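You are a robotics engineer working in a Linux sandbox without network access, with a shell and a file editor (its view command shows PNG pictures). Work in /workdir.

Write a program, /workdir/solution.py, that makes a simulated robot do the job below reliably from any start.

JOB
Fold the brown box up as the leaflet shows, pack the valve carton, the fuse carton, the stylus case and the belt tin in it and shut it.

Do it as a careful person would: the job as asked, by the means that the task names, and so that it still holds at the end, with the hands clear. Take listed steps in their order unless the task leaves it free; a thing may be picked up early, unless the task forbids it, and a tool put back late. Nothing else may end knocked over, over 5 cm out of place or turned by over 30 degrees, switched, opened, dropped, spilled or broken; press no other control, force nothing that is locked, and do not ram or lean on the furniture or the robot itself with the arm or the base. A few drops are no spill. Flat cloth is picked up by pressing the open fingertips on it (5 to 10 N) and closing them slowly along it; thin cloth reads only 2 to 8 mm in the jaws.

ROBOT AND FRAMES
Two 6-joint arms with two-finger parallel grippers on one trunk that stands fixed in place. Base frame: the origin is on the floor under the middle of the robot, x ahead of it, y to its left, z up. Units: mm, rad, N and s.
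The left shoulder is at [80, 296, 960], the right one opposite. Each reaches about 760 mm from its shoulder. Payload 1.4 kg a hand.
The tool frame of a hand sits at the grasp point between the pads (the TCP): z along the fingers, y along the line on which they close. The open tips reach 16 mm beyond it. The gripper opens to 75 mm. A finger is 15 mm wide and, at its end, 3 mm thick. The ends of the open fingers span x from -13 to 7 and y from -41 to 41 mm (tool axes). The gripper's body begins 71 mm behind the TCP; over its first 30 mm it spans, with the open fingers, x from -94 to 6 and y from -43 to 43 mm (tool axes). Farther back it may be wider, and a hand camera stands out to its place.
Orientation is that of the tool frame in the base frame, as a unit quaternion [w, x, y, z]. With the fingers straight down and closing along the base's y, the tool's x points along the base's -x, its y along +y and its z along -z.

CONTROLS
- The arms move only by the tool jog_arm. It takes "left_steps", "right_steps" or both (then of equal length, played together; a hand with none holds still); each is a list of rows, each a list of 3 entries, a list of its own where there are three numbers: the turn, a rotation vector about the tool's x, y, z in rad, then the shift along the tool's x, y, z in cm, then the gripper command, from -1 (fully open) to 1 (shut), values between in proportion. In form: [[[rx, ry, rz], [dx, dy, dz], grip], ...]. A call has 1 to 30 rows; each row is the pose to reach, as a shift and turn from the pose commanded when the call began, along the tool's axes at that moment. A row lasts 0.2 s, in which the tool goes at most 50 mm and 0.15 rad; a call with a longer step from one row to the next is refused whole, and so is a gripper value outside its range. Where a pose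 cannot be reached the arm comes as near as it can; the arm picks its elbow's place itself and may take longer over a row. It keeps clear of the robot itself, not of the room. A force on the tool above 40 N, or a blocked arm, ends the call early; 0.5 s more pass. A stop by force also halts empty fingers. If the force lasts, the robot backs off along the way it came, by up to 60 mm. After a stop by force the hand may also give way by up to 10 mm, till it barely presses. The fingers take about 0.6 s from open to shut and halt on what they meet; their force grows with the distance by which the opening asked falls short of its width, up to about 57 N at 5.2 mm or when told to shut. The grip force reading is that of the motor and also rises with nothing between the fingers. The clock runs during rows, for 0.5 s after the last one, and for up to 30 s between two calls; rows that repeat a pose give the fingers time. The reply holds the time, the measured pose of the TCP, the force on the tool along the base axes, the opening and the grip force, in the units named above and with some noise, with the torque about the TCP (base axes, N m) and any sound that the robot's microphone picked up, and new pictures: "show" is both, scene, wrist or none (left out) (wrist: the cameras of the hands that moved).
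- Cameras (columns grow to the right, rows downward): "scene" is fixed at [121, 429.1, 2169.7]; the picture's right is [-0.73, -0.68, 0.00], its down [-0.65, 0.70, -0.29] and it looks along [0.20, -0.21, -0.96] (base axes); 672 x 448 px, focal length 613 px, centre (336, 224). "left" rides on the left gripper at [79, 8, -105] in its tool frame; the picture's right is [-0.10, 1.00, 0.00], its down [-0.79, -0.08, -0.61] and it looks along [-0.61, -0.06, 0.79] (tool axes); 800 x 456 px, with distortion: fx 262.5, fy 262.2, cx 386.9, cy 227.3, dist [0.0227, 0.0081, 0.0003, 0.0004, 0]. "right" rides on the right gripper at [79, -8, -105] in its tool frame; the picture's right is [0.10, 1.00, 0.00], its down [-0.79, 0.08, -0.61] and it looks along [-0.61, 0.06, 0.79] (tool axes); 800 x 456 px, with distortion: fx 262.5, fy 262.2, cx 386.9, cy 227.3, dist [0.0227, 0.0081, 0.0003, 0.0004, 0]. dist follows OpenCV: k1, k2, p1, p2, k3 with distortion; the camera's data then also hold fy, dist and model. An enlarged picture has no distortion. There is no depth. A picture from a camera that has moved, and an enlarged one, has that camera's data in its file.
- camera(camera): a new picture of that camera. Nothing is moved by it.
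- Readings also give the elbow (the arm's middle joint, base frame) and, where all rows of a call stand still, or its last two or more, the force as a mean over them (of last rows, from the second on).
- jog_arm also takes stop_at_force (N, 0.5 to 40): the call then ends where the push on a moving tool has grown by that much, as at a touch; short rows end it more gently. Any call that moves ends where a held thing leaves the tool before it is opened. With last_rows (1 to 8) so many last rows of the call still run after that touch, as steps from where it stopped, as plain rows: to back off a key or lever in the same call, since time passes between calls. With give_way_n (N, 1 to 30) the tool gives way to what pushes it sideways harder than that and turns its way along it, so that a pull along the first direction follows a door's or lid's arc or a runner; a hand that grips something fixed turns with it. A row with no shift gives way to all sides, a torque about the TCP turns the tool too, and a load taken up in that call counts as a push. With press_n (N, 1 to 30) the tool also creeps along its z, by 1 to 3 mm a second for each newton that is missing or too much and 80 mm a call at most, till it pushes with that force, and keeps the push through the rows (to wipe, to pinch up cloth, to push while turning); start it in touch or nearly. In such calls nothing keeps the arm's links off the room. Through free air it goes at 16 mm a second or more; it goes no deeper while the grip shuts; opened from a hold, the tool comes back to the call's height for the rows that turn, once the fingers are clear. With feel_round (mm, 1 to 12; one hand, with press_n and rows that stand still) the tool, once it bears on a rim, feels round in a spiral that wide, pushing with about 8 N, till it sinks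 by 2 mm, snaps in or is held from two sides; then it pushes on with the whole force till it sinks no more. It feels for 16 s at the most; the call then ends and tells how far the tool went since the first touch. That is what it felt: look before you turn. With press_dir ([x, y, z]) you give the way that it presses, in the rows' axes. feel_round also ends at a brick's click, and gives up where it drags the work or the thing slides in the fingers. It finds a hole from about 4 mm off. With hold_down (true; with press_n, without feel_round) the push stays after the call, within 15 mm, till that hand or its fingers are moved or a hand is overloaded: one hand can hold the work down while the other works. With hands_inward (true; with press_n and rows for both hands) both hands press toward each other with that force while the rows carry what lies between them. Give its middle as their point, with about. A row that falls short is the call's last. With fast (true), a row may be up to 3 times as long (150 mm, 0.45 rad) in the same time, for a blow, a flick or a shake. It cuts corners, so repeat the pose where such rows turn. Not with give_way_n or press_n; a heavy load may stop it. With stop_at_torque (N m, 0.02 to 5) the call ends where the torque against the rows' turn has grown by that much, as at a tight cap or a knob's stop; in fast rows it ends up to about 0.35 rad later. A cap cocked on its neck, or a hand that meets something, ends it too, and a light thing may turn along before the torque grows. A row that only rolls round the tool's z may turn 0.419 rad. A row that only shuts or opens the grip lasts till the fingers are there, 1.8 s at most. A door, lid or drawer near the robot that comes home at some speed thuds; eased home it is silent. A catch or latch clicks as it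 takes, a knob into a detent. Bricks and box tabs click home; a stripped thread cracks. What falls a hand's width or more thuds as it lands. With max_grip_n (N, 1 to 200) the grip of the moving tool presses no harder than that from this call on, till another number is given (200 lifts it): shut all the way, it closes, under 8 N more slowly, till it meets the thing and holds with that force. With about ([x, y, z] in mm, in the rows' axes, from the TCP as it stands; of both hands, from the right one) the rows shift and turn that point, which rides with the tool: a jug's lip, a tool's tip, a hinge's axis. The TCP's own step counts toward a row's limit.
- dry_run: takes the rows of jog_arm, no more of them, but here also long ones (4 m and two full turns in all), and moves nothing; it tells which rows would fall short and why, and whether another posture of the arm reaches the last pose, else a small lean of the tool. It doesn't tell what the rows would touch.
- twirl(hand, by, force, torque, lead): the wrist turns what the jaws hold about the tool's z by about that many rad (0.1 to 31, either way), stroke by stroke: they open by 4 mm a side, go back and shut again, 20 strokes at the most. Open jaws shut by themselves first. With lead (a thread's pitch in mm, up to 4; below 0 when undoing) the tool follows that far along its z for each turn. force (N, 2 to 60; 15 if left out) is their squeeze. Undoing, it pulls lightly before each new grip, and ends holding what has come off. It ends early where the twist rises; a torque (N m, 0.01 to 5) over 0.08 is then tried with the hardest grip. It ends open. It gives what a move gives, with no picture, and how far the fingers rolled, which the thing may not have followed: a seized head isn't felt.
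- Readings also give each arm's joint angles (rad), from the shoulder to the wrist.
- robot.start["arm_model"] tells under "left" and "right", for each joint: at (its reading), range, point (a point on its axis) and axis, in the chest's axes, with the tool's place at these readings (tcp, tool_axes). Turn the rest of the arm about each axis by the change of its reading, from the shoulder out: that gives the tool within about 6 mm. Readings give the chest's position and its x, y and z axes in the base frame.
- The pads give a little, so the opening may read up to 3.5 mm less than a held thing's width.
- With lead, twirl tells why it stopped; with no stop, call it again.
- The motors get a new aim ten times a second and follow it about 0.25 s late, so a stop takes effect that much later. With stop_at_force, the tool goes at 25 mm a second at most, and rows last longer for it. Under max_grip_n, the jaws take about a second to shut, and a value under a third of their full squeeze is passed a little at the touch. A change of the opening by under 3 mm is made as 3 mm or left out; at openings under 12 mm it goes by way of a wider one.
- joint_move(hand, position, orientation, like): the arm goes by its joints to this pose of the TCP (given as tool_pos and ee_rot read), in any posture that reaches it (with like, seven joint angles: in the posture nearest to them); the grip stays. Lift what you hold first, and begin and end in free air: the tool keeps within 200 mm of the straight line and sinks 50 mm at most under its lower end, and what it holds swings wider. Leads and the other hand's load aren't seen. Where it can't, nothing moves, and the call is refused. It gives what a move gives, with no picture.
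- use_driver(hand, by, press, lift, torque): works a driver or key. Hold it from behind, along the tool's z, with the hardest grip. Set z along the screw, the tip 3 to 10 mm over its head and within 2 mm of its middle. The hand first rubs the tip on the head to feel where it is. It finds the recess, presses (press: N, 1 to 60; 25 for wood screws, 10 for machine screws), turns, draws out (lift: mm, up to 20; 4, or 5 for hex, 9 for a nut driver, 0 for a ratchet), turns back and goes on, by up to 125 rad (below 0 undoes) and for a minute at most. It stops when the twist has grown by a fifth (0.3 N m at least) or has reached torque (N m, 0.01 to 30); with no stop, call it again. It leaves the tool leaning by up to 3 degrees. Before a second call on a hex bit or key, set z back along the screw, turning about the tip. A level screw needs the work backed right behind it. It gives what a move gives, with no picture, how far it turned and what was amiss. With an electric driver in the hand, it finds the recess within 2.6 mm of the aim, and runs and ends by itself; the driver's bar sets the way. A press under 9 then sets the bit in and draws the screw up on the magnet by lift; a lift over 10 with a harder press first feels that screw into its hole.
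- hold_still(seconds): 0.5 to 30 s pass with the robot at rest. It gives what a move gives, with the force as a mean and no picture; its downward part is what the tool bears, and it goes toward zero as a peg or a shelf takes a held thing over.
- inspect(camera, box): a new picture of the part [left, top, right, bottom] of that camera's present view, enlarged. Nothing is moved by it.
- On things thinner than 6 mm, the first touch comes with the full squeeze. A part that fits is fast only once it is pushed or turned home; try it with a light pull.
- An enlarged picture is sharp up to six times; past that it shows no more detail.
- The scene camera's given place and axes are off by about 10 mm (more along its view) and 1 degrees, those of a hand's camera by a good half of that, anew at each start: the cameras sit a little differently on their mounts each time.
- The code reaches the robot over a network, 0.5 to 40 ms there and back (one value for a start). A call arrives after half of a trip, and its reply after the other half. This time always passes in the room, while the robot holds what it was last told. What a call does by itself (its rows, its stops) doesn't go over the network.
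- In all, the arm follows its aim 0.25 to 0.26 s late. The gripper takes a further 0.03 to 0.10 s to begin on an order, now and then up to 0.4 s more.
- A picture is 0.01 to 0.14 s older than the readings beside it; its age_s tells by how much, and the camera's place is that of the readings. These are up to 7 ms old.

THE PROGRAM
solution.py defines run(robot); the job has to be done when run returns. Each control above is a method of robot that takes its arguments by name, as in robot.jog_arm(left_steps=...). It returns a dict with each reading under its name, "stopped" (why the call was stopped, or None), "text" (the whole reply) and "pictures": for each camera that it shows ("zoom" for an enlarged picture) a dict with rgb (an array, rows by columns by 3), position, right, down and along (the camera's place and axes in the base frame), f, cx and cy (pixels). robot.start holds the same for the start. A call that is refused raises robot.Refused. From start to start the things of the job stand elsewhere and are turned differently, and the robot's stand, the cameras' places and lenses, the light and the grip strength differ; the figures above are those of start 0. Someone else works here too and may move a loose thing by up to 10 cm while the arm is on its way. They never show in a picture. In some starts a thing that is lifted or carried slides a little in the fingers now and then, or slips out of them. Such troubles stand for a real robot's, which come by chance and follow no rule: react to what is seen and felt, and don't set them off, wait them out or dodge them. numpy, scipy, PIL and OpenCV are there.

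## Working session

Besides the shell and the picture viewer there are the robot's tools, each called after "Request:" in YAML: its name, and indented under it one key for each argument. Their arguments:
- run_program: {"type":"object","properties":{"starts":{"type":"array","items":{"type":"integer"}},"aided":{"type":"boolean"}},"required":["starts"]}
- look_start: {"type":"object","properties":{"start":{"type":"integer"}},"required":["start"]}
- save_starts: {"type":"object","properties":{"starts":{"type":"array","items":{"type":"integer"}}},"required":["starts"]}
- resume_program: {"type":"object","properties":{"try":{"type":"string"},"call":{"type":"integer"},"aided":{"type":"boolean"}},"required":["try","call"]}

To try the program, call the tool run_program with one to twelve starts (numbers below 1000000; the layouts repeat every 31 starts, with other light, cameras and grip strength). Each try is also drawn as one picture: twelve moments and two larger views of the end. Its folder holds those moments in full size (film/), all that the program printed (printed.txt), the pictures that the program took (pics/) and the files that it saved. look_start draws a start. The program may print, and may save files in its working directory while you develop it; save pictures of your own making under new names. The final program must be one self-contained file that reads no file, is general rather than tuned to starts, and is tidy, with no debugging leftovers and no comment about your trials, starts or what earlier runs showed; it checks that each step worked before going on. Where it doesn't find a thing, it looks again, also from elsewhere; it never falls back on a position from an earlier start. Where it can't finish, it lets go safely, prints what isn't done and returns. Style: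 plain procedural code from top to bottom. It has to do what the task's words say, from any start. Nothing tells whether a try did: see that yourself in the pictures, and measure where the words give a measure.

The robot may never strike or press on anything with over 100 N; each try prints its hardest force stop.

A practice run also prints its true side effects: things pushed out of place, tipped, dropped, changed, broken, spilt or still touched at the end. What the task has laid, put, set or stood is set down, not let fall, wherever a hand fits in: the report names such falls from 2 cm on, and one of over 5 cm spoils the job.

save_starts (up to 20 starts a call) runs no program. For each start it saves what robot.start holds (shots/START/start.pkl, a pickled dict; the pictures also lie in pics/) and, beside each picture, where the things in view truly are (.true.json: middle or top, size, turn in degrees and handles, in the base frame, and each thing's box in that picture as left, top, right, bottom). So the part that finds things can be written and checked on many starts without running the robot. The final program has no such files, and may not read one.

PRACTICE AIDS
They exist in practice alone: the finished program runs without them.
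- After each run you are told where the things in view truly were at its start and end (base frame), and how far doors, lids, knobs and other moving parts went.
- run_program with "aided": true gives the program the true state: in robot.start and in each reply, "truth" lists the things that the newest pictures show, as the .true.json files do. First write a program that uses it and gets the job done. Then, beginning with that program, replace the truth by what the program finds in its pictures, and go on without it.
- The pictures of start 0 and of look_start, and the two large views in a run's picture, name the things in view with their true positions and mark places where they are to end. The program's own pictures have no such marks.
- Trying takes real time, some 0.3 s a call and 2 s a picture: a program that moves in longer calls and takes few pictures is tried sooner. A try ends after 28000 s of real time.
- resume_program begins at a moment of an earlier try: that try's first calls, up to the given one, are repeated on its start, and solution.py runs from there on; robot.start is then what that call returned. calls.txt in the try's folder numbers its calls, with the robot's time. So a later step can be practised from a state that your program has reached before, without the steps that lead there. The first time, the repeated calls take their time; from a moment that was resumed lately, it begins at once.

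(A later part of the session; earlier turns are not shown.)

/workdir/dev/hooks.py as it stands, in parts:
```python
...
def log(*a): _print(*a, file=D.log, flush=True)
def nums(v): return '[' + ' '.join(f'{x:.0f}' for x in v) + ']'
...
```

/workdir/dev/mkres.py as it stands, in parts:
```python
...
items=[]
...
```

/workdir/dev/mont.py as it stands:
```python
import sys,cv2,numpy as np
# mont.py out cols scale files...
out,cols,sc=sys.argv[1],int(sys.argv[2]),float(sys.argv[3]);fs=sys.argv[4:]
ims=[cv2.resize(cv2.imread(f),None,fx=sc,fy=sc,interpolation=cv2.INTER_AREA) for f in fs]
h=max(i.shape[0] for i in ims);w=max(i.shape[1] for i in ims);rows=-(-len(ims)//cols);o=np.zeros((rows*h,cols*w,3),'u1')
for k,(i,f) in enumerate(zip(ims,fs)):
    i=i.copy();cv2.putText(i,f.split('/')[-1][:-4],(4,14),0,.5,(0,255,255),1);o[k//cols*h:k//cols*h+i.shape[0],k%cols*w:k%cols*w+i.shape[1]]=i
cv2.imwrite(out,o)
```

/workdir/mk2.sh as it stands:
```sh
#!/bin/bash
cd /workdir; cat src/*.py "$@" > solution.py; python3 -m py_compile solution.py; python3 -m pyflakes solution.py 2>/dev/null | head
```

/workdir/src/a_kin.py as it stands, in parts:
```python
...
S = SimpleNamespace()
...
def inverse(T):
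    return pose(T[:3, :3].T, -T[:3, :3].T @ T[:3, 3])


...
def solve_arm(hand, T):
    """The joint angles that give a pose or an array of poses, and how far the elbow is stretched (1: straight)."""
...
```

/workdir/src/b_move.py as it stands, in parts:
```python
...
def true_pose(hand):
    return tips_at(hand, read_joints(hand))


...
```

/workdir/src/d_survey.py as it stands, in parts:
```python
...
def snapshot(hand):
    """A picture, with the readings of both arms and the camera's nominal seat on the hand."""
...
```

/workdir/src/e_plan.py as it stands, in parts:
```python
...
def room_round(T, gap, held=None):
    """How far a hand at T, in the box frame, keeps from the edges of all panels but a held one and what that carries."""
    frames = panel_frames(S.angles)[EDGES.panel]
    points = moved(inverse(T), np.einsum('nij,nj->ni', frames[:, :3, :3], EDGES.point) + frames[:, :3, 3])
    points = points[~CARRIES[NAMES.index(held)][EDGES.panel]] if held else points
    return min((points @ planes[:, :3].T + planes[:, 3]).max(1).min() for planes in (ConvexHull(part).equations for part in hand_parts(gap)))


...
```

```bash
cd /workdir; cat src/h_pack.py; sed -n '/^def viewpoint/,/^def /p' src/d_survey.py; cat dev/hooks.py | head -80
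```

```text
# ---------------------------------------------------------------- packing

GRIP_HEIGHT, HOVER = 12.0, 55.0
LOOKOUTS = [((450, -180), 0, 240), ((520, -130), 50, 170), ((380, -150), -50, 170), ((540, -280), -40, 170),
            ((360, -290), 40, 170), ((420, 20), 0, 230)]


def spot_thing(view, name, middle, reach):
    """Notes where the thing lies, if the view shows it."""
    score, T = max(sightings(view, THINGS[name], middle, reach), key=lambda sighting: sighting[0], default=(0, None))
    if score > 0.5:
        S.places[name] = T
    return score > 0.5


def search_for(name):
    """Looks for a thing round where it was last seen, and then over the board and the box from several places."""
    near = [(S.places.pop(name)[:2, 3], 0, 170)] if name in S.places else []
    for middle, roll, height in near + LOOKOUTS + [(S.box[:2, 3], 0, 200)]:
        T = viewpoint('right', np.r_[middle, TABLE], roll, height=max(height, clear_height()))
        if T is not None:
            travel('right', T, OPEN, frame=WORLD)
            view = view_of(snapshot('right'))
            for other in THINGS:
                if other not in S.places and other not in S.packed:
                    spot_thing(view, other, middle, 280)
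            if name in S.places:
                return
    raise Setback(f'the {name} was not found')


def grip_margin(name, T, gap):
    """The margin, of reach and of room, that the open hand has when it comes down to T."""
    corners = moved(T, np.vstack(hand_parts(gap)[:3] + [CAMERA]))
    margins_ = [200 * (joints_for('right', raised(T, height))[1] - 0.02) for height in (0, HOVER)]
    margins_.append(min(off_fixtures(corners), AMPLE))
    low = moved(T, [(x, sign * (gap / 2 + 5), -12) for x in (-18, -6, 6) for sign in (-1, 1)])
    for other, place in [*S.places.items(), *((other, S.box @ T) for other, T in S.packed.items())]:
        if other != name:
            margins_.append(4 * outside_of(THINGS[other], *moved(inverse(place), low)[:, :2].T).min())
    if min(margins_) > -10:
        margins_.append(4 * room_round(inverse(S.box) @ T, gap))
    return min(margins_)


def gripping(place, camera_side, lean, slant):
    """The hand with its pads on the middle of a thing that stands at place."""
    T = hand_pose(place + Z * (GRIP_HEIGHT + 0.25 * abs(lean)), camera_side, lean, camera_side + 90)
    return slanted(T, slant) @ shift([0, 0, 5 / cos(slant)])


def choose_grip(name, gap, liked):
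    """The best pose for the hand across the thing, in the thing's frame, and its slant; one that has failed counts less."""
    item, best = THINGS[name], (-np.inf,)
    leans = [lean for lean in (0, -10, 10, -20, 20) if item.width / 2 * sin(abs(lean)) + 0.25 * abs(lean) < item.height - 12]
    for lean, slant in ((lean, slant) for lean in leans for slant in (0, 14, 28, 38, 48, -12)):
        cost = 0.8 * abs(lean) + 0.25 * abs(slant - liked) + 8 * (abs(slant - liked) > 15)
        for side in range(0, 360, 30 if item.round else 180):
            if best[0] < AMPLE - cost:
                T = gripping(ZERO, side, lean, slant)
                margin = grip_margin(name, S.places[name] @ T, gap)
                failures = sum(steps_needed(S.places[name] @ T, failed, 25, 0.2) == 1 for failed in S.failed_grips)
                best = max(best, (margin - cost - 50 * (margin < 1) - 12 * failures, margin, slant, T), key=lambda option: option[0])
    if best[1] < -5:
        raise Setback(f'the {name} lies where the hand cannot take it')
    return best[3], best[2]


def pick_up(name, liked):
    """Hovers over the thing until a picture shows it right under the hand, and takes it; gives the hand's slant."""
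    item = THINGS[name]
    gap = item.width + 22
    for _ in range(5):
        if name not in S.places:
            search_for(name)
        before, (grip, slant) = S.places[name], choose_grip(name, gap, liked)
        S.failed_grips.append(before @ grip)
        travel('right', eased('right', raised(before @ grip, HOVER + 1.6 * max(0, slant - 20))), OPEN, 85, WORLD)
        if not spot_thing(view_of(snapshot('right')), name, before[:2, 3], 130):
            search_for(name)
            continue
        x, y, yaw = planar(inverse(before) @ S.places[name])
        yaw = 0 if item.round else (yaw + 90) % 180 - 90
        if np.hypot(x, y) < 14 and abs(yaw) < 15:
            T = raised(before @ shift([x, y, 0]) @ turn(Z, yaw) @ grip, S.places[name][2, 3] - before[2, 3])
            move('right', [way(raised(T, 35), gap, stride=12), way(raised(T, 24), rows=3), way(T, stride=8), way(T)], frame=WORLD)
            S.carrying = T
            clamp('right', item.width - 5, item.width + 4, name)
            S.failed_grips.clear()
            return slant
        S.failed_grips.pop()
    raise Setback(f'the {name} was not where it had been seen')


def carry_to(goal, height):
    """Takes what the right hand holds to above goal: low, and at that height only near the box's walls."""
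    def lifted(T):
        apart = (abs(moved(inverse(S.box), T[:3, 3])[:2]) - [97, 69]).max()
        return eased('right', raised(T, TABLE + np.interp(apart, [50, 90], [height, height - 18]) - T[2, 3]))

    first, last = (joints_for('right', lifted(T))[0] for T in (S.aim['right'].pose, goal))
    count = int(abs(last - first).max() / 0.09) + 1
    path = [lifted(tips_at('right', first + (last - first) * k / count)) for k in range(count + 1)]
    move('right', [way(path[0], stride=12)] + [way(T, stride=22) for T in path[1:]] + [way(path[-1])], frame=WORLD)


def set_down(T):
    """Lowers what the right hand holds until it bears on what is under it, and lets go of it."""
    move('right', [way(raised(T, 14), stride=12), way(raised(T, -3), stride=4), way(raised(T, -3))], frame=WORLD)
    S.carrying = None
    let_go('right', opening('right') + 14)
    move('right', [way(raised(T, 22), stride=10), way(eased('right', raised(T, HOVER + 8)), stride=15)], frame=WORLD)


def placing(name, slant):
    """The hand over a thing's spot, its camera toward the front, slanted no more than the front wall allows."""
    x, y = THINGS[name].spot
    return gripping(np.array([x, y, FLOOR]), 270, 0, min(slant, 40 + y / 2))


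def pack(name):
    """Puts one thing in its spot in the box, and makes sure by a picture that it lies there."""
    wanted = [other for other in THINGS if other not in S.packed]
    wish = arrange([plan(right=[way(raised(placing(other, slant), up), 40) for other in wanted for up in (0, 55)],
                         rests=[(x, y) for x in (-54, 54) for y in (-30, 30)], worth=worth, slant=slant)
                    for slant, worth in ((14, 0), (28, -5), (38, -12))])
    park('left')
    item, slant = THINGS[name], pick_up(name, wish.slant)
    T = placing(name, wish.slant)
    for _ in range(3):
        goal = S.box @ T
        carry_to(goal, 70 + item.length / 2 * abs(sin(slant - wish.slant)))
        if not see_box(view_of(snapshot('right')), [({}, {})]):
            raise Setback('the box was not made out from above it')
        if np.linalg.norm((S.box @ T - goal)[:3, 3]) < 12:
            break
    move('right', [way(raised(T, aim('right')[2, 3] - T[2, 3]), rows=2)])
    set_down(S.box @ T)
    set_jaws('right', OPEN, 2)
    S.places[name] = raised(S.box @ shift([*item.spot, 0]) @ turn(Z, 90), FLOOR)
    if not spot_thing(view_of(snapshot('right')), name, S.places[name][:2, 3], 130):
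        search_for(name)
    x, y, yaw = planar(inverse(S.box) @ S.places[name])
    if abs(x - item.spot[0]) < 11 and abs(y - item.spot[1]) < item.play and (item.round or abs(cos(yaw)) < 0.4):
        S.packed[name] = inverse(S.box) @ S.places.pop(name)
    return name in S.packed
def viewpoint(hand, target, roll=0, lean=0, sideways=0, height=180):
    """A reachable pose from which the hand's camera sees the target in the free part of its picture."""
    azimuth = outward(hand, target)
    for extra in (0, -8, 8, -16, 16, -24, -32, -40):
        T = turn(heading(azimuth), sideways) @ hand_pose(ZERO, azimuth + 180 + roll, lean + extra, azimuth)
        eye, ray = moved(T, [79, 0, -121]), T[:3, :3] @ [-sin(20), 0, cos(20)]
        T = shift(target - eye + ray * (TABLE + height + eye[2] - target[2]) / ray[2]) @ T
        ahead = moved(T, np.vstack(hand_parts(OPEN)))[:, 0]
        T = shift(X * max(190 - ahead.min(), min(0, S.farthest - ahead.max()))) @ T
        if joints_for(hand, T)[1] > 0.1:
            return T
    return None


def find_blank():
# ======== development only
import pickle, time, traceback, sys, zlib, base64
np.set_printoptions(precision=0, suppress=True, linewidth=200)
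D = SimpleNamespace(calls=0, truth={}, seen={}, t0=time.time(), step=-1, first=0, last=99, states={}, log=open('log.txt', 'w'), views=[], rows=0, tries=12)
SHORT = dict(zip(NAMES[1:], 'FW WT IW BW LID FL LS LB LF LW RS RB RF RW'.split()))
_ask, _run, _attempt, _look, _arrange, _calibrate, _table_picture, _match_box = ask, run, attempt, look, arrange, calibrate, table_picture, match_box
D.spots, D.pics = [], {}
def keep(view):
    if D.calls not in D.pics: D.pics[D.calls] = (cv2.imencode('.jpg', view.rgb.astype('u1')[..., ::-1], [1, 96])[1], view.hand, view.focal, view.centre, view.dist)
def log(*a): _print(*a, file=D.log, flush=True)
def nums(v): return '[' + ' '.join(f'{x:.0f}' for x in v) + ']'
def ask(control, **k):
    D.calls += 1
    r = _ask(control, **k); s = ''
    for t in r.get('truth', []):
        D.truth[t['name']] = t; n = t['name'][10:]
        if n in SHORT and abs(t['now'] - D.seen.get(n, 0)) > 1.5: D.seen[n] = t['now']; s += f" {SHORT[n]}{t['now']:.0f}"
        if n not in SHORT and 'centre' in t and t['name'] != 'brown box inside':
            c = np.r_[t['centre'], t.get('yaw', 0), t.get('tilt', 0)]
            if abs(c - D.seen.get(t['name'], c if t['name'] != 'brown box' else 0)).max() > 1.5: s += f" {t['name'].split()[0]}{nums(c)}"; D.seen[t['name']] = c
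            D.seen.setdefault(t['name'], c)
    names = [f for f in (sys._getframe(i).f_code.co_name for i in range(1, 8) if i < len(traceback.extract_stack())) if f not in ('ask', 'send', 'play', 'move', 'attempt', 'run', '<module>', '<listcomp>')]
    R = getattr(S, 'box', WORLD)[:3, :3].T
    for h in HANDS:
        if h + '_steps' in k: s = f" {h[0].upper()} d{nums(R @ (true_pose(h) - S.aim[h].pose)[:3, 3])} F{nums(R @ r[h + '_contact_force'])} g{opening(h)}/{squeeze(h):.0f}" + s
    if r.get('heard'): s += f" HEARD {r['heard']}"
    if r.get('stopped'): s += f" STOP {r['stopped'][:80]}"
    log(f"#{D.calls} {'<'.join(names[:2])}{s}")
    return r
def match_box(view, angles, doubtful, *a):
    fit = _match_box(view, angles, doubtful, *a)
    log(f'   fit match {fit.match:.2f} support {fit.support} doubt {fit.place_doubt:.1f}', {SHORT[n]: (round(fit.angles[n]), round(float(fit.doubt[n]), 1)) for n in doubtful})
    keep(view); D.views.append((D.calls, view.pose, S.box, dict(angles), doubtful, {h: (true_pose(h), opening(h)) for h in HANDS}, dict(D.truth)))
    return fit
def look(*a, **k):
    _look(*a, **k); b = D.truth.get('brown box'); s = ''
    if b:
        s = 'err ' + nums(planar(S.box) - planar(on_table(*b['centre'][:2], b['yaw']) @ shift([0, 1.9, 0])))
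        s += ''.join(f" {SHORT[n]}{S.angles[n]:.0f}/{D.seen[n]:.0f}" for n in D.seen if n in SHORT and abs(S.angles[n] - D.seen[n]) > 3)
    log('   LOOK', nums(planar(S.box)), s); D.states[f'c{D.calls}'] = state()
_after = look_after_setback
def look_after_setback(*a):
    _after(*a); D.left -= 1
    if D.left <= 0: raise RuntimeError('dev: enough tries')
_print = print
def print(*a): log('   !!', *a); _print(*a)
def arrange(w, *a, **k):
    c = _arrange(w, *a, **k); log('   PLAN', nums(planar(S.box)), f'margin {margins(planar(S.box)[None], c)[0]:.0f} worth {c.worth}', getattr(getattr(c, 'flap', 0), 'camera_side', '')); return c
def state(): return zlib.compress(pickle.dumps(({k: v for k, v in vars(S).items() if k != 'robot' and k != 'reading'}, D.calls, D.seen, {k: v for k, v in S.reading.items() if k not in ('pictures', 'truth')})))
def attempt(what, *a):
    D.step += 1
    if not D.first <= D.step <= D.last: return True
    D.states[D.step] = state(); log(f'== {D.step} {what}'); c = D.calls
    D.left = D.tries; D.name = a[0].__name__
    ok = _attempt(what, *a); D.states[D.step + 1] = state(); D.summary.append(f'{D.step}:{D.calls - c}' + ('' if ok else ' FAILED')); return ok
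_spot_thing, _choose_grip = spot_thing, choose_grip
def spot_thing(view, name, *a):
    D.spots.append((D.calls, name, a, view.pose, S.box, S.grey, {h: (true_pose(h), opening(h)) for h in HANDS}, dict(D.truth))); keep(view)
    F = sightings(view, THINGS[name], *a); ok = _spot_thing(view, name, *a); t = D.truth.get(name); s = ''
    if ok and t: p = planar(S.places[name]); s = 'err ' + nums([*(p[:2] - t['centre'][:2]), S.places[name][2, 3] + THINGS[name].height / 2 - t['centre'][2], (p[2] - t.get('yaw', 0) + 90) % 180 - 90])
    log('   SPOT', name, [round(float(f[0]), 2) for f in F], nums(planar(S.places[name])) if ok else 'none', s); return ok
def choose_grip(name, gap, liked):
    T, slant = _choose_grip(name, gap, liked); log(f'   GRIP slant {slant} z {nums(100 * T[:3, 2])} margin {grip_margin(name, S.places[name] @ T, gap):.0f}'); return T, slant
def calibrate(shots, tips):
    D.cost = _calibrate(shots, tips); return D.cost
def table_picture(shots):
    c = _table_picture(shots); log('   CAL', len(shots), f'cost {D.cost:.0f}', *[S.errors[h].round(1).tolist() for h in HANDS]); np.save('map.npy', c.astype('f2')); return c
def run(robot):
    D.summary = []
    try: _run(robot)
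    except Exception: print(traceback.format_exc()[-900:] if 'dev: enough' not in traceback.format_exc()[-30:] else 'enough tries')
    pickle.dump((D.states, D.views, D.spots, D.pics), open('states.pkl', 'wb'))
    print(' '.join(D.summary), f'real {time.time()-D.t0:.0f}s cpu {time.process_time():.0f}s')
NEW_STATE = {'failed_grips': []}
```

```bash
cd /workdir; ls -d tries/104* 2>/dev/null || ls | head -30; cat dev/st.sh; D=$(ls -d */104_start1000 2>/dev/null); echo $D; awk '/^== 11/,0' $D/log.txt | head -70 | cut -c1-220
```

```text
__pycache__
bak
dev
fit0.py
geo.py
mk.sh
mk2.sh
pics
rect0.py
runs
shots
solution.py
src
start0
tools_truth.py
#!/bin/bash
# st.sh RUNDIR-prefix from-step [to-step]: compact log
f=$(ls -d /workdir/runs/$1*| head -1)/log.txt
awk -v a=$2 -v b=${3:-$2} '/^==/{n=$2+0} n>=a&&n<=b' $f | grep -v "travel<look [^A-Z]*[LR] d[^]]*] F[^]]*] g[0-9./]*$\|travel<park\|snapshot<[a-z_]*$\|get_clear" | sed 's/<[a-z_]* / /; s/ F\[[^]]*\]//g; s/-0\([] ]\)/0\1/g; s/\(g[0-9]*\)\.[0-9]\/[01]\( \|$\)/\1 /g' | cut -c1-130
runs/104_start1000
== 11 pack the valve carton
   PLAN [360 178 -3] margin 26 worth -12 
#391 travel<search_for R d[-1 -1 2] F[-0 -1 -1] g75.0/0
#392 snapshot<search_for
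   SPOT valve carton [0.93, 0.41, 0.2] [548 -174 108] 
   SPOT fuse carton [0.89, 0.0, 0.0, 0.0, -0.1] [475 -167 92] 
   SPOT stylus case [0.93, 0.0] [415 -218 116] 
   SPOT belt tin [1.0, 0.06, -0.07, -0.23, 0.51] [337 -207 0] 
   GRIP slant 38 z [62 -14 -78] margin 26
#393 travel<pick_up R d[-1 -1 1] F[-3 0 0] g75.0/0
#394 snapshot<pick_up
   SPOT valve carton [0.87] [554 -174 110] 
#395 pick_up<pack R d[-1 0 -1] F[-0 0 -0] g46.1/0
#396 set_jaws<clamp R d[-2 -0 -1] F[-2 1 1] g23.3/18
#397 carry_to<pack R d[84 -59 -3] F[7 8 -1] g23.2/17
#398 carry_to<pack R d[-2 -3 -4] F[0 1 -0] g23.2/18
#399 snapshot<pack
   fit match 0.24 support 20 doubt 2.4 {}
   fit match 0.79 support 93 doubt 0.4 {}
#400 carry_to<pack R d[11 -10 -1] F[1 13 -1] g23.2/17
   !! While trying to pack the valve carton: a move ended early: row 10 (row 10: the arm would meet the other arm; short by 15.0 mm and 0.017 rad)
#401 carry_to<get_clear R d[-392 397 6] F[-0 -2 0] g23.2/17
   !! While putting a thing back: a move ended early: row 1 (row 1: the arm would meet the other arm; short by 15.0 mm and 0.0 rad)
#402 get_clear R d[0 -0 1] F[0 -3 0] g45.6/0
#403 get_clear R d[-1 1 -1] F[0 7 -1] g45.6/0
#404 travel<park R d[-4 1 -1] F[1 1 1] g74.6/0
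#405 anchor<park
#406 get_clear L d[-2 -0 -1] F[1 0 -0] g75.0/0
#407 get_clear L d[-1 -1 0] F[-2 0 -4] g75.0/0
#408 travel<park L d[0 -1 -3] F[-1 -1 1] g75.0/0
#409 travel<look_from L d[3 -2 0] F[2 2 1] g75.0/0
#410 snapshot<look_from
   fit match 0.03 support 3 doubt 2.6 {}
   fit match 0.80 support 94 doubt 0.3 {}
   LOOK [288 409 -31] 
#411 travel<take_hold L d[-1 -1 -1] F[0 1 1] g32.5/0
#412 take_hold<move_box L d[-2 -2 -2] F[1 0 1] g32.5/0
#413 set_jaws<clamp L d[-2 -1 -2] F[1 -0 2] g2.1/52
#414 slide_to<move_box L d[3 -1 1] F[-2 0 -0] g2.1/52
#415 set_jaws<let_go L d[3 -2 1] F[-0 0 0] g30.1/0
#416 leave_hold<move_box L d[1 -3 1] F[-0 0 -0] g30.1/0
#417 travel<look_from L d[0 -0 -1] F[1 -1 0] g75.0/0
#418 snapshot<look_from
   fit match 0.77 support 140 doubt 0.2 {}
   LOOK [339 99 -10] 
   PLAN [339 99 -10] margin 26 worth 0 
#419 travel<park L d[-2 2 -0] F[2 1 1] g75.0/0
#420 travel<search_for R d[-0 1 1] F[-1 -1 -1] g74.6/0
#421 snapshot<search_for
   SPOT valve carton [0.88, 0.32, 0.21] [268 15 170] 
   SPOT fuse carton [0.89, 0.0, 0.0, 0.0, -0.1] [475 -166 94] 
   SPOT stylus case [0.9, 0.0] [415 -217 116] 
   SPOT belt tin [1.0, 0.07, -0.28, -0.09, 0.5] [337 -205 0] 
   !! While trying to pack the valve carton: the valve carton lies where the hand cannot take it
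#422 get_clear R d[0 1 1] F[-1 -1 -0] g74.6/0
#423 get_clear R d[-2 0 1] F[2 1 0] g74.6/0
#424 travel<park R d[-1 -0 -1] F[1 1 1] g74.6/0
#425 get_clear L d[-2 2 -0] F[0 0 1] g75.0/0
#426 get_clear L d[0 0 1] F[-1 -0 -2] g75.0/0
#427 travel<park L d[-1 -1 -2] F[1 -1 1] g75.0/0
#428 travel<look_from L d[-0 -2 -1] F[-1 1 -1] g75.0/0
#429 snapshot<look_from
   fit match 0.81 support 145 doubt 0.2 {}
   LOOK [338 99 -11] 
   PLAN [338 99 -11] margin 26 worth 0 
#430 travel<park L d[-1 -2 0] F[0 0 -1] g75.0/0
#431 travel<search_for R d[1 0 -0] F[2 2 3] g74.6/0
#432 snapshot<search_for
   SPOT valve carton [0.88, 0.49, 0.2] [269 15 168] 
   SPOT fuse carton [0.88, 0.0, 0.0, -0.11, 0.0] [475 -166 92] 
```

```bash
cd /workdir; awk '/^== 10/,/^#391/' runs/104_start1000/log.txt | cut -c1-200; sed -n '/^def raise_back_wall/,$p' src/f_fold.py; grep -n "^3[6-9][0-9]\|^ *3[6-9][0-9]" runs/104_start1000/calls.txt | tail -22 | cut -c1-160; ls runs/104_start1000/pics | tail -40 | tr '\n' ' '
```

```text
== 10 raise the back wall
#366 travel<take_hold L d[-2 -1 -1] F[-0 1 1] g32.1/0
#367 take_hold<move_box L d[-2 -2 -2] F[-0 0 1] g32.1/0
#368 set_jaws<clamp L d[-2 -2 -3] F[0 0 -0] g2.1/52
#369 slide_to<move_box L d[1 -1 -1] F[0 -1 -3] g2.1/52
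#370 set_jaws<let_go L d[0 -1 -1] F[-2 0 -0] g30.1/0
#371 leave_hold<move_box L d[-0 -1 -0] F[-2 1 -2] g30.1/0
#372 travel<look_from L d[-3 1 -1] F[1 -1 1] g74.7/0
#373 snapshot<look_from
   fit match 0.78 support 105 doubt 0.3 {}
   LOOK [360 168 -3] 
   PLAN [360 168 -3] margin 25 worth 0 
#374 travel<take_hold L d[-2 0 -2] F[-1 1 1] g39.7/0
#375 take_hold<work_front_wall L d[-2 -1 -2] F[-1 0 -0] g39.7/0
#376 set_jaws<clamp L d[1 -1 -2] F[-1 0 0] g8.8/52
#377 work_front_wall<raise_back_wall L d[-0 -3 -2] F[0 -5 8] g8.7/52
#378 work_front_wall<raise_back_wall L d[-2 -2 -2] F[-3 5 4] g8.7/52
#379 work_front_wall<raise_back_wall L d[-2 3 -4] F[1 -7 17] g13.0/52
#380 work_front_wall<raise_back_wall L d[-3 1 -1] F[-1 1 -0] g23.4/0
#381 set_jaws<let_go L d[-3 1 -1] F[-1 1 -0] g30.4/0
#382 leave_hold<work_front_wall L d[-3 -1 -2] F[1 0 -2] g30.4/0
#383 travel<look_from L d[1 -1 -1] F[-1 -1 0] g75.0/0
#384 snapshot<look_from
   fit match 0.73 support 129 doubt 0.2 {'BW': (33, 1.9), 'LID': (14, 2.2)}
   LOOK [360 178 -3] 
   PLAN [360 178 -3] margin 26 worth 0 
#385 travel<park L d[-2 0 -1] F[1 -1 0] g75.0/0
#386 travel<press_wall_top R d[-3 1 -2] F[-0 -1 1] g0.0/40
#387 press_wall_top<raise_back_wall R d[-3 1 -2] F[-2 -4 16] g0.0/40
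#388 press_wall_top<raise_back_wall R d[-5 -1 -0] F[-0 0 -2] g0.0/40
#389 press_wall_top<raise_back_wall R d[1 2 -1] F[-2 -5 16] g0.0/40
#390 press_wall_top<raise_back_wall R d[-2 1 1] F[3 3 -2] g0.0/41
== 11 pack the valve carton
   PLAN [360 178 -3] margin 26 worth -12 
#391 travel<search_for R d[-1 -1 2] F[-0 -1 -1] g75.0/0
def raise_back_wall():
    """Tips the tray onto its back wall and down again, which creases the back wall so that it stays up."""
    if S.angles['back wall'] < 22:
        work_front_wall(84)
        S.angles.update({'back wall': 33, 'lid': 17})
        look(doubtful={'back wall': (0, 60), 'lid': (0, 40)})
    press_wall_top([(5, 2), (5, 9)])
    return S.angles['back wall'] >= 22


378:378 979.6 s jog_arm
379:379 983.6 s jog_arm
380:380 985.4 s jog_arm
381:381 987.2 s jog_arm
382:382 988.3 s jog_arm
383:383 991.5 s jog_arm
384:384 991.6 s camera
385:385 994.5 s jog_arm
386:386 998.9 s jog_arm
387:387 1002.5 s jog_arm
388:388 1004.3 s jog_arm
389:389 1008.1 s jog_arm
390:390 1009.9 s jog_arm
391:391 1014.3 s jog_arm
392:392 1014.4 s camera
393:393 1032.5 s jog_arm
394:394 1032.5 s camera
395:395 1036.7 s jog_arm
396:396 1039.4 s jog_arm
397:397 1046.2 s jog_arm
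398:398 1048.4 s jog_arm
399:399 1048.5 s camera
473_right.json 473_right.png 481_left.json 481_left.png 484_right.json 484_right.png 488_right.json 488_right.png 500_left.json 500_left.png 503_right.json 503_right.png 511_left.json 511_left.png 515_right.json 515_right.png 523_left.json 523_left.png 526_right.json 526_right.png 534_left.json 534_left.png 537_right.json 537_right.png 546_left.json 546_left.png 549_right.json 549_right.png 551_right.json 551_right.png 553_right.json 553_right.png 555_right.json 555_right.png 565_left.json 565_left.png 568_right.json 568_right.png 572_right.json 572_right.png 
```

```bash
cd /workdir; P=runs/104_start1000/pics; ls $P | grep "^39\|^38" | tr '\n' ' '; python3 dev/mont.py /tmp/m.png 2 0.8 $P/384_left.png $P/392_right.png $P/394_right.png $P/399_right.png
```

```text
389_left.json 389_left.png 399_left.json 399_left.png [ WARN:0@0.010] global loadsave.cpp:275 findDecoder imread_('runs/104_start1000/pics/384_left.png'): can't open/read file: check file path/integrity
Traceback (most recent call last):
  File "/workdir/dev/mont.py", line 4, in <module>
    ims=[cv2.resize(cv2.imread(f),None,fx=sc,fy=sc,interpolation=cv2.INTER_AREA) for f in fs]
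         ~~~~~~~~~~^^^^^^^^^^^^^^^^^^^^^^^^^^^^^^^^^^^^^^^^^^^^^^^^^^^^^^^^^^^^^
cv2.error: OpenCV(4.12.0) /io/opencv/modules/imgproc/src/resize.cpp:4208: error: (-215:Assertion failed) !ssize.empty() in function 'resize'
```

View /tmp/m.png

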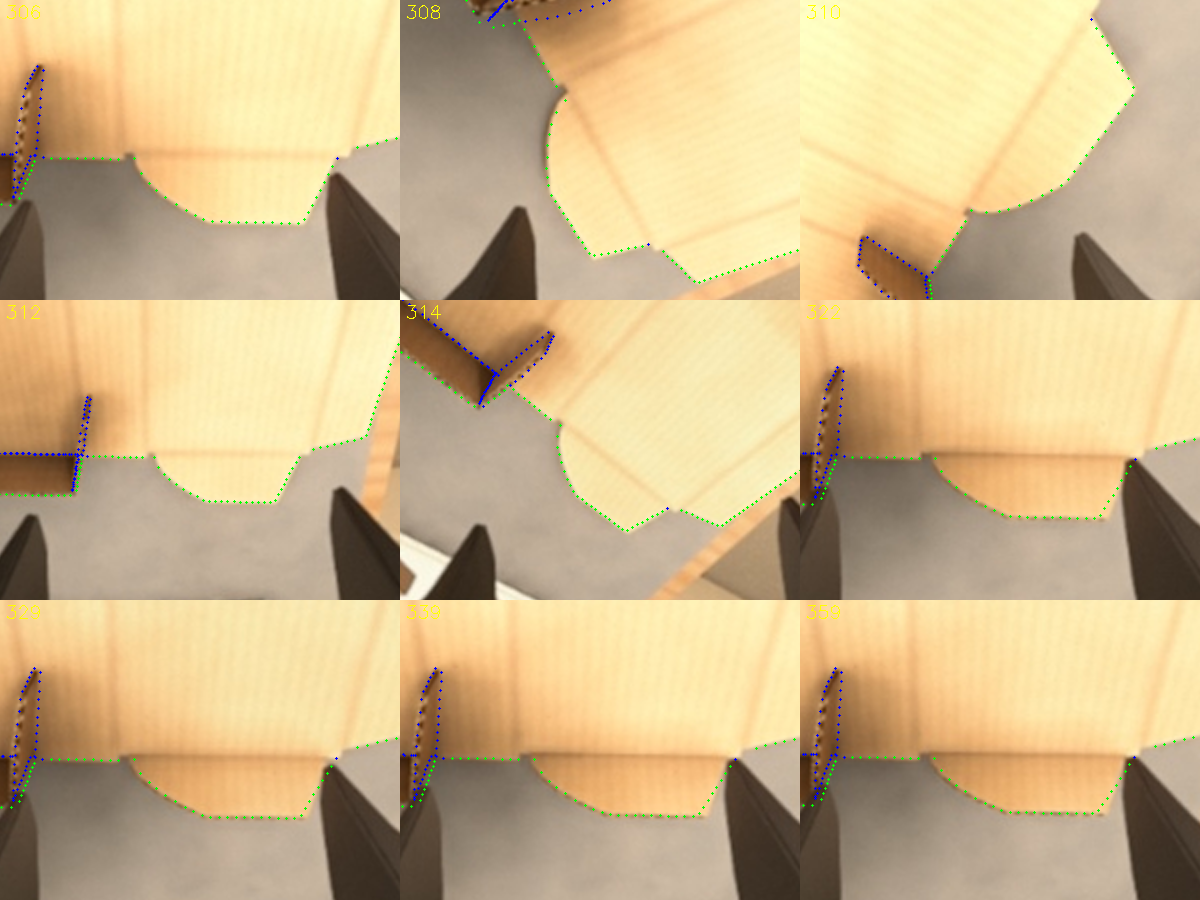

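```bash
cd /workdir; P=runs/104_start1000/pics; ls $P | grep png | tr '\n' ' ' | cut -c1-1200; echo; grep camera runs/104_start1000/calls.txt | tr '\n' ' ' | cut -c1-1500
```

```text
000_left.png 000_right.png 000_scene.png 005_left.png 008_left.png 012_left.png 014_left.png 017_left.png 020_left.png 023_left.png 025_left.png 028_left.png 032_right.png 035_right.png 038_right.png 040_right.png 043_right.png 046_right.png 049_right.png 064_left.png 085_left.png 098_left.png 106_left.png 122_left.png 131_left.png 189_left.png 198_left.png 225_left.png 233_left.png 275_left.png 292_left.png 302_left.png 318_left.png 328_left.png 330_left.png 333_left.png 335_left.png 337_left.png 345_left.png 347_left.png 350_left.png 352_left.png 354_left.png 362_left.png 374_left.png 389_left.png 399_left.png 402_left.png 404_left.png 414_left.png 422_left.png 434_left.png 442_right.png 445_right.png 450_right.png 461_left.png 470_left.png 473_right.png 481_left.png 484_right.png 488_right.png 500_left.png 503_right.png 511_left.png 515_right.png 523_left.png 526_right.png 534_left.png 537_right.png 546_left.png 549_right.png 551_right.png 553_right.png 555_right.png 565_left.png 568_right.png 572_right.png 

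4 5.1 s camera 6 13.9 s camera 9 22.9 s camera 11 26.5 s camera 13 32.4 s camera 15 39.6 s camera 17 45.3 s camera 19 49.5 s camera 21 56.5 s camera 24 66.4 s camera 26 73.7 s camera 28 83.2 s camera 30 87.7 s camera 32 95.7 s camera 34 101.1 s camera 36 107.7 s camera 47 148.8 s camera 64 194.1 s camera 74 225.4 s camera 81 247.4 s camera 95 283.1 s camera 103 302.8 s camera 154 442.8 s camera 162 461.2 s camera 187 508.1 s camera 195 527.4 s camera 235 589.6 s camera 250 637.0 s camera 260 659.8 s camera 274 701.5 s camera 284 732.9 s camera 286 736.9 s camera 288 743.4 s camera 290 747.3 s camera 292 750.1 s camera 300 774.5 s camera 302 778.6 s camera 304 785.0 s camera 306 789.0 s camera 308 791.8 s camera 316 816.6 s camera 327 845.0 s camera 341 889.1 s camera 351 914.6 s camera 353 918.6 s camera 355 925.1 s camera 365 944.6 s camera 373 964.2 s camera 384 991.6 s camera 392 1014.4 s camera 394 1032.5 s camera 399 1048.5 s camera 410 1072.4 s camera 418 1103.4 s camera 421 1109.0 s camera 429 1134.0 s camera 432 1139.6 s camera 435 1158.5 s camera 447 1186.0 s camera 450 1191.6 s camera 458 1215.0 s camera 461 1220.3 s camera 469 1244.0 s camera 472 1249.2 s camera 480 1272.2 s camera 483 1277.7 s camera 491 1300.5 s camera 494 1305.9 s camera 496 1319.5 s camera 498 1322.2 s camera 500 1324.9 s camera 510 1345.9 s camera 513 1351.4 s camera 516 1369.7 s camera 
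```

```bash
cd /workdir; P=runs/104_start1000/pics; python3 dev/mont.py /tmp/m.png 2 0.8 $P/434_left.png $P/442_right.png $P/445_right.png $P/450_right.png; ls runs/104_start1000/film
```

```text
00_0s.png
01_45s.png
02_101s.png
03_154s.png
04_225s.png
05_329s.png
06_455s.png
07_632s.png
08_872s.png
09_1033s.png
10_1220s.png
11_1419s.png
```

View /tmp/m.png

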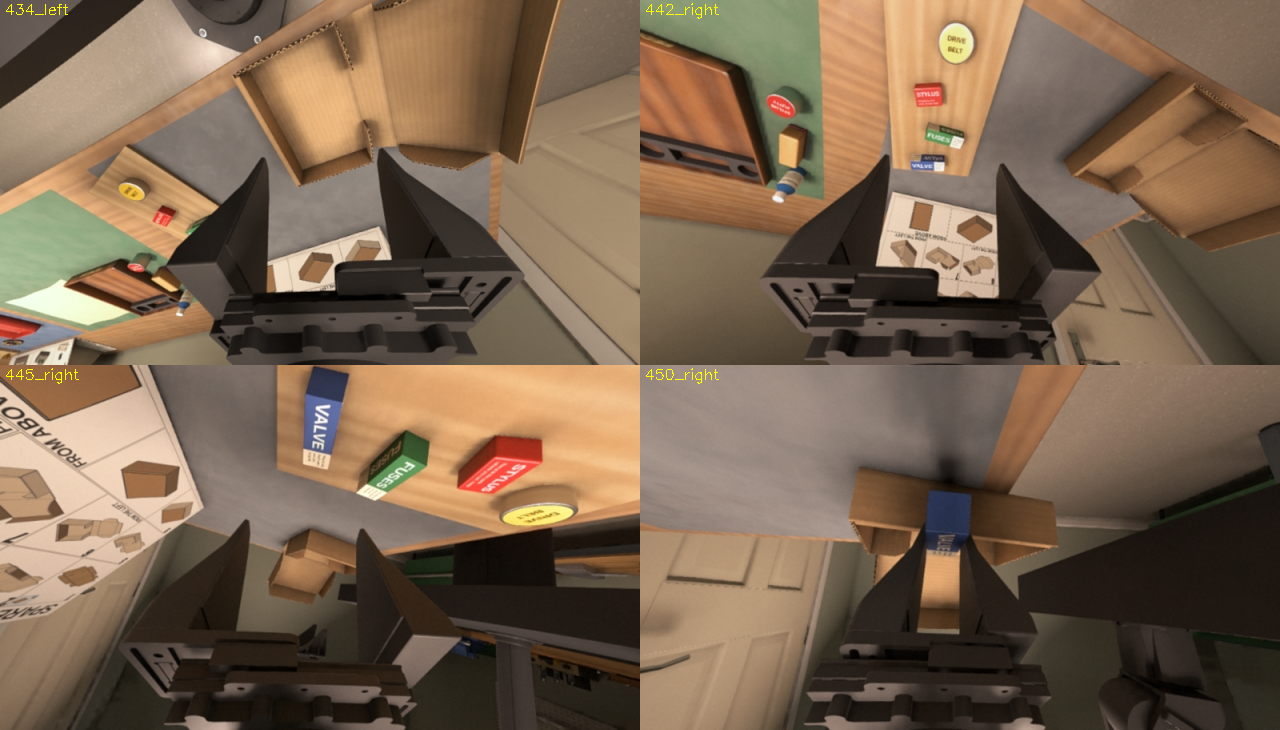

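```bash
cd /workdir; python3 dev/mont.py /tmp/m.png 2 0.9 runs/104_start1000/film/08_872s.png runs/104_start1000/film/09_1033s.png; cat dev/mkres.py; cat > /tmp/x_stop.py <<'E'
_pick_up0 = pick_up
def carry_to(*a): raise RuntimeError('dev: enough')
_send0 = send
def send(rows, grip):
    n = _send0(rows, grip)
    for r in rows[:n]:
        for h, (T, g) in r.items(): log('      row', h, nums(T[:3, 3]), np.round(solve_arm(h, T)[0], 2).tolist())
    log('      now', S.reading['time'], S.reading['right_joint angles'], S.reading['text'][:600])
    return n
E
python3 dev/mkres.py 104_start1000 11 0 1 /tmp/x_stop.py
```

```text
"""mkres.py RUN[@FIRST[:CALL]][,RUN...] FIRST[:CALL] [LAST] [TRIES] [files]: solution.py that goes on from step FIRST of those runs (or from the look at CALL)"""
import sys,pickle,zlib,base64,glob,os
last=int(sys.argv[3]) if len(sys.argv)>3 else 99
tries=int(sys.argv[4]) if len(sys.argv)>4 else 6
items=[]
for name in sys.argv[1].split(','):
    name,_,own=name.partition('@')
    run=sorted(glob.glob(f'/workdir/runs/{name}*'),key=len)[0];first,_,call=(own or sys.argv[2]).partition(':');first=int(first)
    blob=pickle.load(open(run+'/states.pkl','rb'))[0]['c'+call if call else first]
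    st=pickle.loads(zlib.decompress(blob));items.append((first,base64.b64encode(blob)))
    print('resume',os.path.basename(run),'call',st[1])
open('/workdir/dev/resume.py','w').write(f'''
_begin = begin
def begin(robot):
    items = [(first, pickle.loads(zlib.decompress(base64.b64decode(blob)))) for first, blob in {items!r}]
    D.first, (st, D.calls, D.seen, S.reading) = min(items, key=lambda i: sum(np.abs(np.subtract(i[1][3][k], robot.start[k])).sum() for k in ('left_tool_pos', 'right_tool_pos', 'time')))
    vars(S).update(st); S.robot = robot; D.last, D.tries = {last} or D.first, {tries}
    S.packed = dict(vars(S).get('packed', {{}})); vars(S).setdefault('places', {{}}); vars(S).setdefault('grey', {{h: np.array([157., 149, 129]) for h in HANDS}})
    for k, v in NEW_STATE.items(): vars(S).setdefault(k, v)
''')
os.system('/workdir/mk2.sh dev/hooks.py '+' '.join(sys.argv[5:])+' dev/resume.py')
resume 104_start1000 call 390
```

View /tmp/m.png

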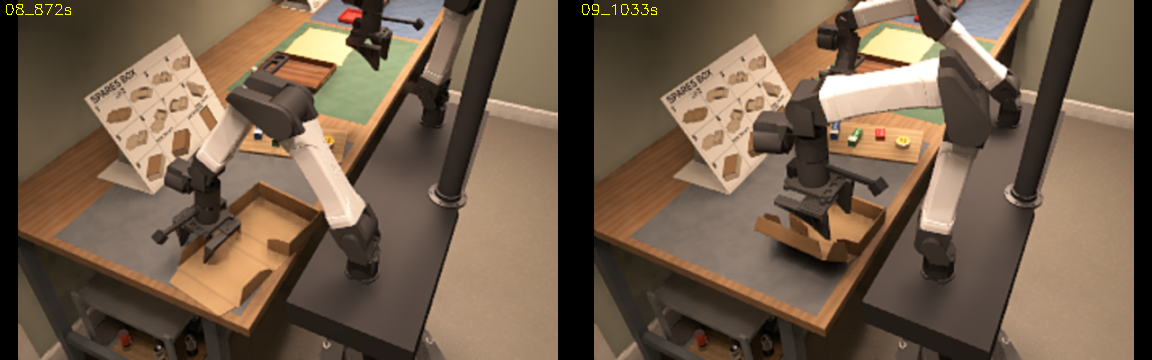

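```bash
cd /workdir; cat > /tmp/x_stop.py <<'E'
def set_down(*a): raise RuntimeError('dev: enough')
def see_box(*a): raise RuntimeError('dev: enough')
_carry0 = carry_to
def carry_to(*a):
    global send
    _send0 = send
    def send(rows, grip):
        rows = rows[:3]
        n = _send0(rows, grip)
        T = inverse(S.box) @ true_pose('right')
        log('      at', nums(T[:3, 3]), 'z', nums(100 * T[:3, 2]), 'x', nums(100 * T[:3, 0]), 'room', round(room_round(T, 24), 1))
        snapshot('right')
        return n
    _carry0(*a)
E
python3 dev/mkres.py 104_start1000 11 0 1 /tmp/x_stop.py
```

```text
resume 104_start1000 call 390
```

Request:
resume_program:
  try: "104_start1000"
  call: 390
  aided: true

```text
start 1000: the program ran to its end; ended at 1053 s after 33 calls; force stops 0; side effects: sp valve is still touched; picture: runs/106_start1000/film.png
truly, at the start (base frame, mm): brown box middle [425.0, 156.0, 741.0], turned -23.0 degrees; valve carton middle [550.0, -174.0, 762.0], turned 110.0 degrees; brown box inside top [426.0, 157.0, 743.0], turned -23.0 degrees; fuse carton middle [476.0, -167.0, 762.0], turned 95.0 degrees; stylus case middle [416.0, -217.0, 760.0], turned 116.0 degrees; belt tin middle [336.0, -206.0, 759.0], turned 104.0 degrees; brown box left front ear middle [277.0, 117.0, 741.0], turned to -0.0 degrees (shut 90.0, open 0.0); brown box wall top middle [377.0, 45.0, 741.0], turned to -0.0 degrees (shut 90.0, open 0.0); brown box inner wall middle [366.0, 20.0, 741.0], turned to -0.0 degrees (shut 90.0, open 0.0); brown box front wall middle [388.0, 70.0, 741.0], turned to -0.0 degrees (shut 90.0, open 0.0); brown box left side middle [314.0, 204.0, 741.0], turned to 0.0 degrees (shut 90.0, open 0.0);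 putty tin middle [520.0, -425.0, 757.0], turned -100.0 degrees; brown box left back ear middle [351.0, 289.0, 741.0], turned to 0.0 degrees (shut 90.0, open 0.0); brown box right front ear middle [498.0, 21.0, 741.0], turned to -0.0 degrees (shut 90.0, open 0.0); brown box back wall middle [462.0, 241.0, 741.0], turned to -0.0 degrees (shut 90.0, open 0.0); brown box right side middle [536.0, 108.0, 741.0], turned to 0.0 degrees (shut 90.0, open 0.0)
truly, at the end (base frame, mm): brown box middle [301.0, 286.0, 741.0], turned -11.0 degrees; valve carton middle [303.0, 179.0, 803.0], turned 87.0 degrees; brown box inside top [302.0, 288.0, 743.0], turned -11.0 degrees; fuse carton middle [476.0, -167.0, 762.0], turned 95.0 degrees; stylus case middle [416.0, -217.0, 760.0], turned 116.0 degrees; belt tin middle [336.0, -206.0, 759.0], turned 104.0 degrees; brown box wall top middle [289.0, 222.0, 790.0], turned to 88.7 degrees (shut 90.0, open 0.0); brown box front wall middle [288.0, 218.0, 766.0], turned to 89.4 degrees (shut 90.0, open 0.0); brown box inner wall middle [290.0, 225.0, 766.0], turned to 90.4 degrees (shut 90.0, open 0.0); brown box right front ear middle [355.0, 209.0, 766.0], turned to 89.6 degrees (shut 90.0, open 0.0); brown box left front ear middle [223.0, 235.0, 766.0], turned to 89.6 degrees (shut 90.0, open 0.0); brown box right side middle [397.0, 268.0, 766.0], turned to 89.2 degrees (shut 90.0, open 0.0); brown box left lid wing middle [239.0, 444.0, 828.0], turned to 93.3 degrees (shut 90.0, open 0.0); brown box lid flap middle [338.0, 476.0, 879.0], turned to 53.9 degrees (shut 90.0, open 0.0); brown box left side middle [206.0, 305.0, 766.0], turned to 89.2 degrees (shut 90.0, open 0.0); brown box lid middle [331.0, 437.0, 813.0], turned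 to 15.8 degrees (shut 90.0, open 0.0)
truly, parts that move: brown box left front ear turns from 90 (shut) to 0 (open) degrees: -0 at the start, -2.4 to 139.6 on the way, 89.6 at the end; brown box wall top turns from 90 (shut) to 0 (open) degrees: -0 at the start, -0.2 to 97.9 on the way, 88.7 at the end; brown box inner wall turns from 90 (shut) to 0 (open) degrees: -0 at the start, -0 to 104.3 on the way, 90.4 at the end; brown box front wall turns from 90 (shut) to 0 (open) degrees: -0 at the start, -3.6 to 91.3 on the way, 89.4 at the end; brown box left side turns from 90 (shut) to 0 (open) degrees: 0 at the start, 0 to 136.6 on the way, 89.2 at the end; brown box left back ear turns from 90 (shut) to 0 (open) degrees: 0 at the start, -2.3 to 139.9 on the way, 83.6 at the end; brown box right front ear turns from 90 (shut) to 0 (open) degrees: -0 at the start, -2.6 to 140.5 on the way, 89.6 at the end; brown box back wall turns from 90 (shut) to 0 (open) degrees: -0 at the start, -0.9 to 85.5 on the way, 31 at the end
enough tries
 real 719s cpu 13s
```

```bash
cd /workdir; grep -v snapshot runs/106_start1000/log.txt | cut -c1-170 | tail -36
```

```text
   SPOT fuse carton [0.89, 0.0, 0.0, 0.0, -0.11] [475 -168 94] err [-1 -1 0 -1]
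   SPOT stylus case [0.88, 0.0] [414 -218 116] err [-2 -1 0 0]
   SPOT belt tin [1.0, 0.08, 0.5, -0.26, -0.13] [337 -207 0] err [1 -1 0 76]
   GRIP slant 38 z [62 -14 -78] margin 26
#393 travel<pick_up R d[1 -1 1] F[9 1 0] g75.0/0
   SPOT valve carton [0.89] [554 -173 110] err [4 1 0 0]
#395 pick_up<pack R d[-1 -1 -2] F[-11 -0 1] g46.1/0
#396 set_jaws<clamp R d[-1 1 -2] F[2 -0 2] g23.2/18 valve[551 -174 764 110 9]
#397 carry_to<carry_to R d[265 -344 -18] F[1 0 -1] g23.2/18 valve[551 -174 793 110 10]
      at [210 -339 52] z [-11 62 -77] x [41 -68 -61] room 267.2
#399 carry_to<carry_to R d[255 -311 -21] F[4 0 -1] g23.2/18 valve[542 -141 790 109 7]
      at [200 -306 49] z [-12 59 -80] x [38 -72 -59] room 235.6
#401 carry_to<carry_to R d[242 -277 -22] F[-9 -2 -0] g23.2/19 valve[532 -106 790 107 7] RF90
      at [187 -272 48] z [-12 57 -81] x [34 -75 -57] room 208.6
#403 carry_to<carry_to R d[229 -243 -21] F[1 -0 -1] g23.2/18 valve[520 -72 790 105 7] FW89 WT89 IW90
      at [174 -238 49] z [-10 55 -83] x [32 -77 -55] room 173.6
#405 carry_to<carry_to R d[212 -209 -20] F[3 0 -1] g23.2/18 valve[506 -37 789 104 8] RS89
      at [157 -204 50] z [-9 54 -84] x [29 -79 -54] room 136.4
#407 carry_to<carry_to R d[191 -175 -20] F[5 2 -1] g23.2/18 valve[487 -3 789 102 8]
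      at [136 -170 50] z [-8 53 -85] x [26 -81 -53] room 98.9
#409 carry_to<carry_to R d[168 -144 -11] F[4 2 -1] g23.2/18 valve[465 29 797 100 8]
      at [113 -139 59] z [-6 53 -85] x [23 -82 -53] room 67.5
#411 carry_to<carry_to R d[141 -113 -4] F[-7 -5 -1] g23.2/18 valve[441 61 805 97 8]
      at [86 -108 66] z [-5 53 -85] x [19 -83 -53] room 36.2
#413 carry_to<carry_to R d[115 -85 -3] F[1 -0 -1] g23.2/18 brown[351 194 741 1 0] valve[415 91 805 95 8]
      at [60 -80 67] z [-3 54 -84] x [15 -83 -54] room 19.6
#415 carry_to<carry_to R d[83 -59 -3] F[7 5 -2] g23.2/19 brown[338 221 741 2 0] valve[385 119 804 92 7]
      at [28 -54 67] z [-2 55 -83] x [11 -83 -55] room 8.5
#417 carry_to<carry_to R d[49 -32 -4] F[1 1 -1] g23.2/18 brown[321 251 742 0 0] valve[352 147 803 90 5]
      at [-6 -27 66] z [-1 57 -82] x [6 -82 -57] room 28.6
#419 carry_to<carry_to R d[11 -10 -4] F[2 1 -0] g23.2/18 brown[304 280 741 -9 0] valve[316 171 802 88 3]
      at [-44 -5 66] z [-1 60 -80] x [2 -80 -60] room 34.1
#421 carry_to<carry_to R d[-2 -3 -3] F[0 1 -1] g23.2/18 brown[301 286 741 -11 0] valve[303 179 803 87 3]
      at [-57 2 67] z [-0 61 -79] x [-0 -79 -61] room 24.4
   !! enough tries
   !!  real 719s cpu 13s
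```

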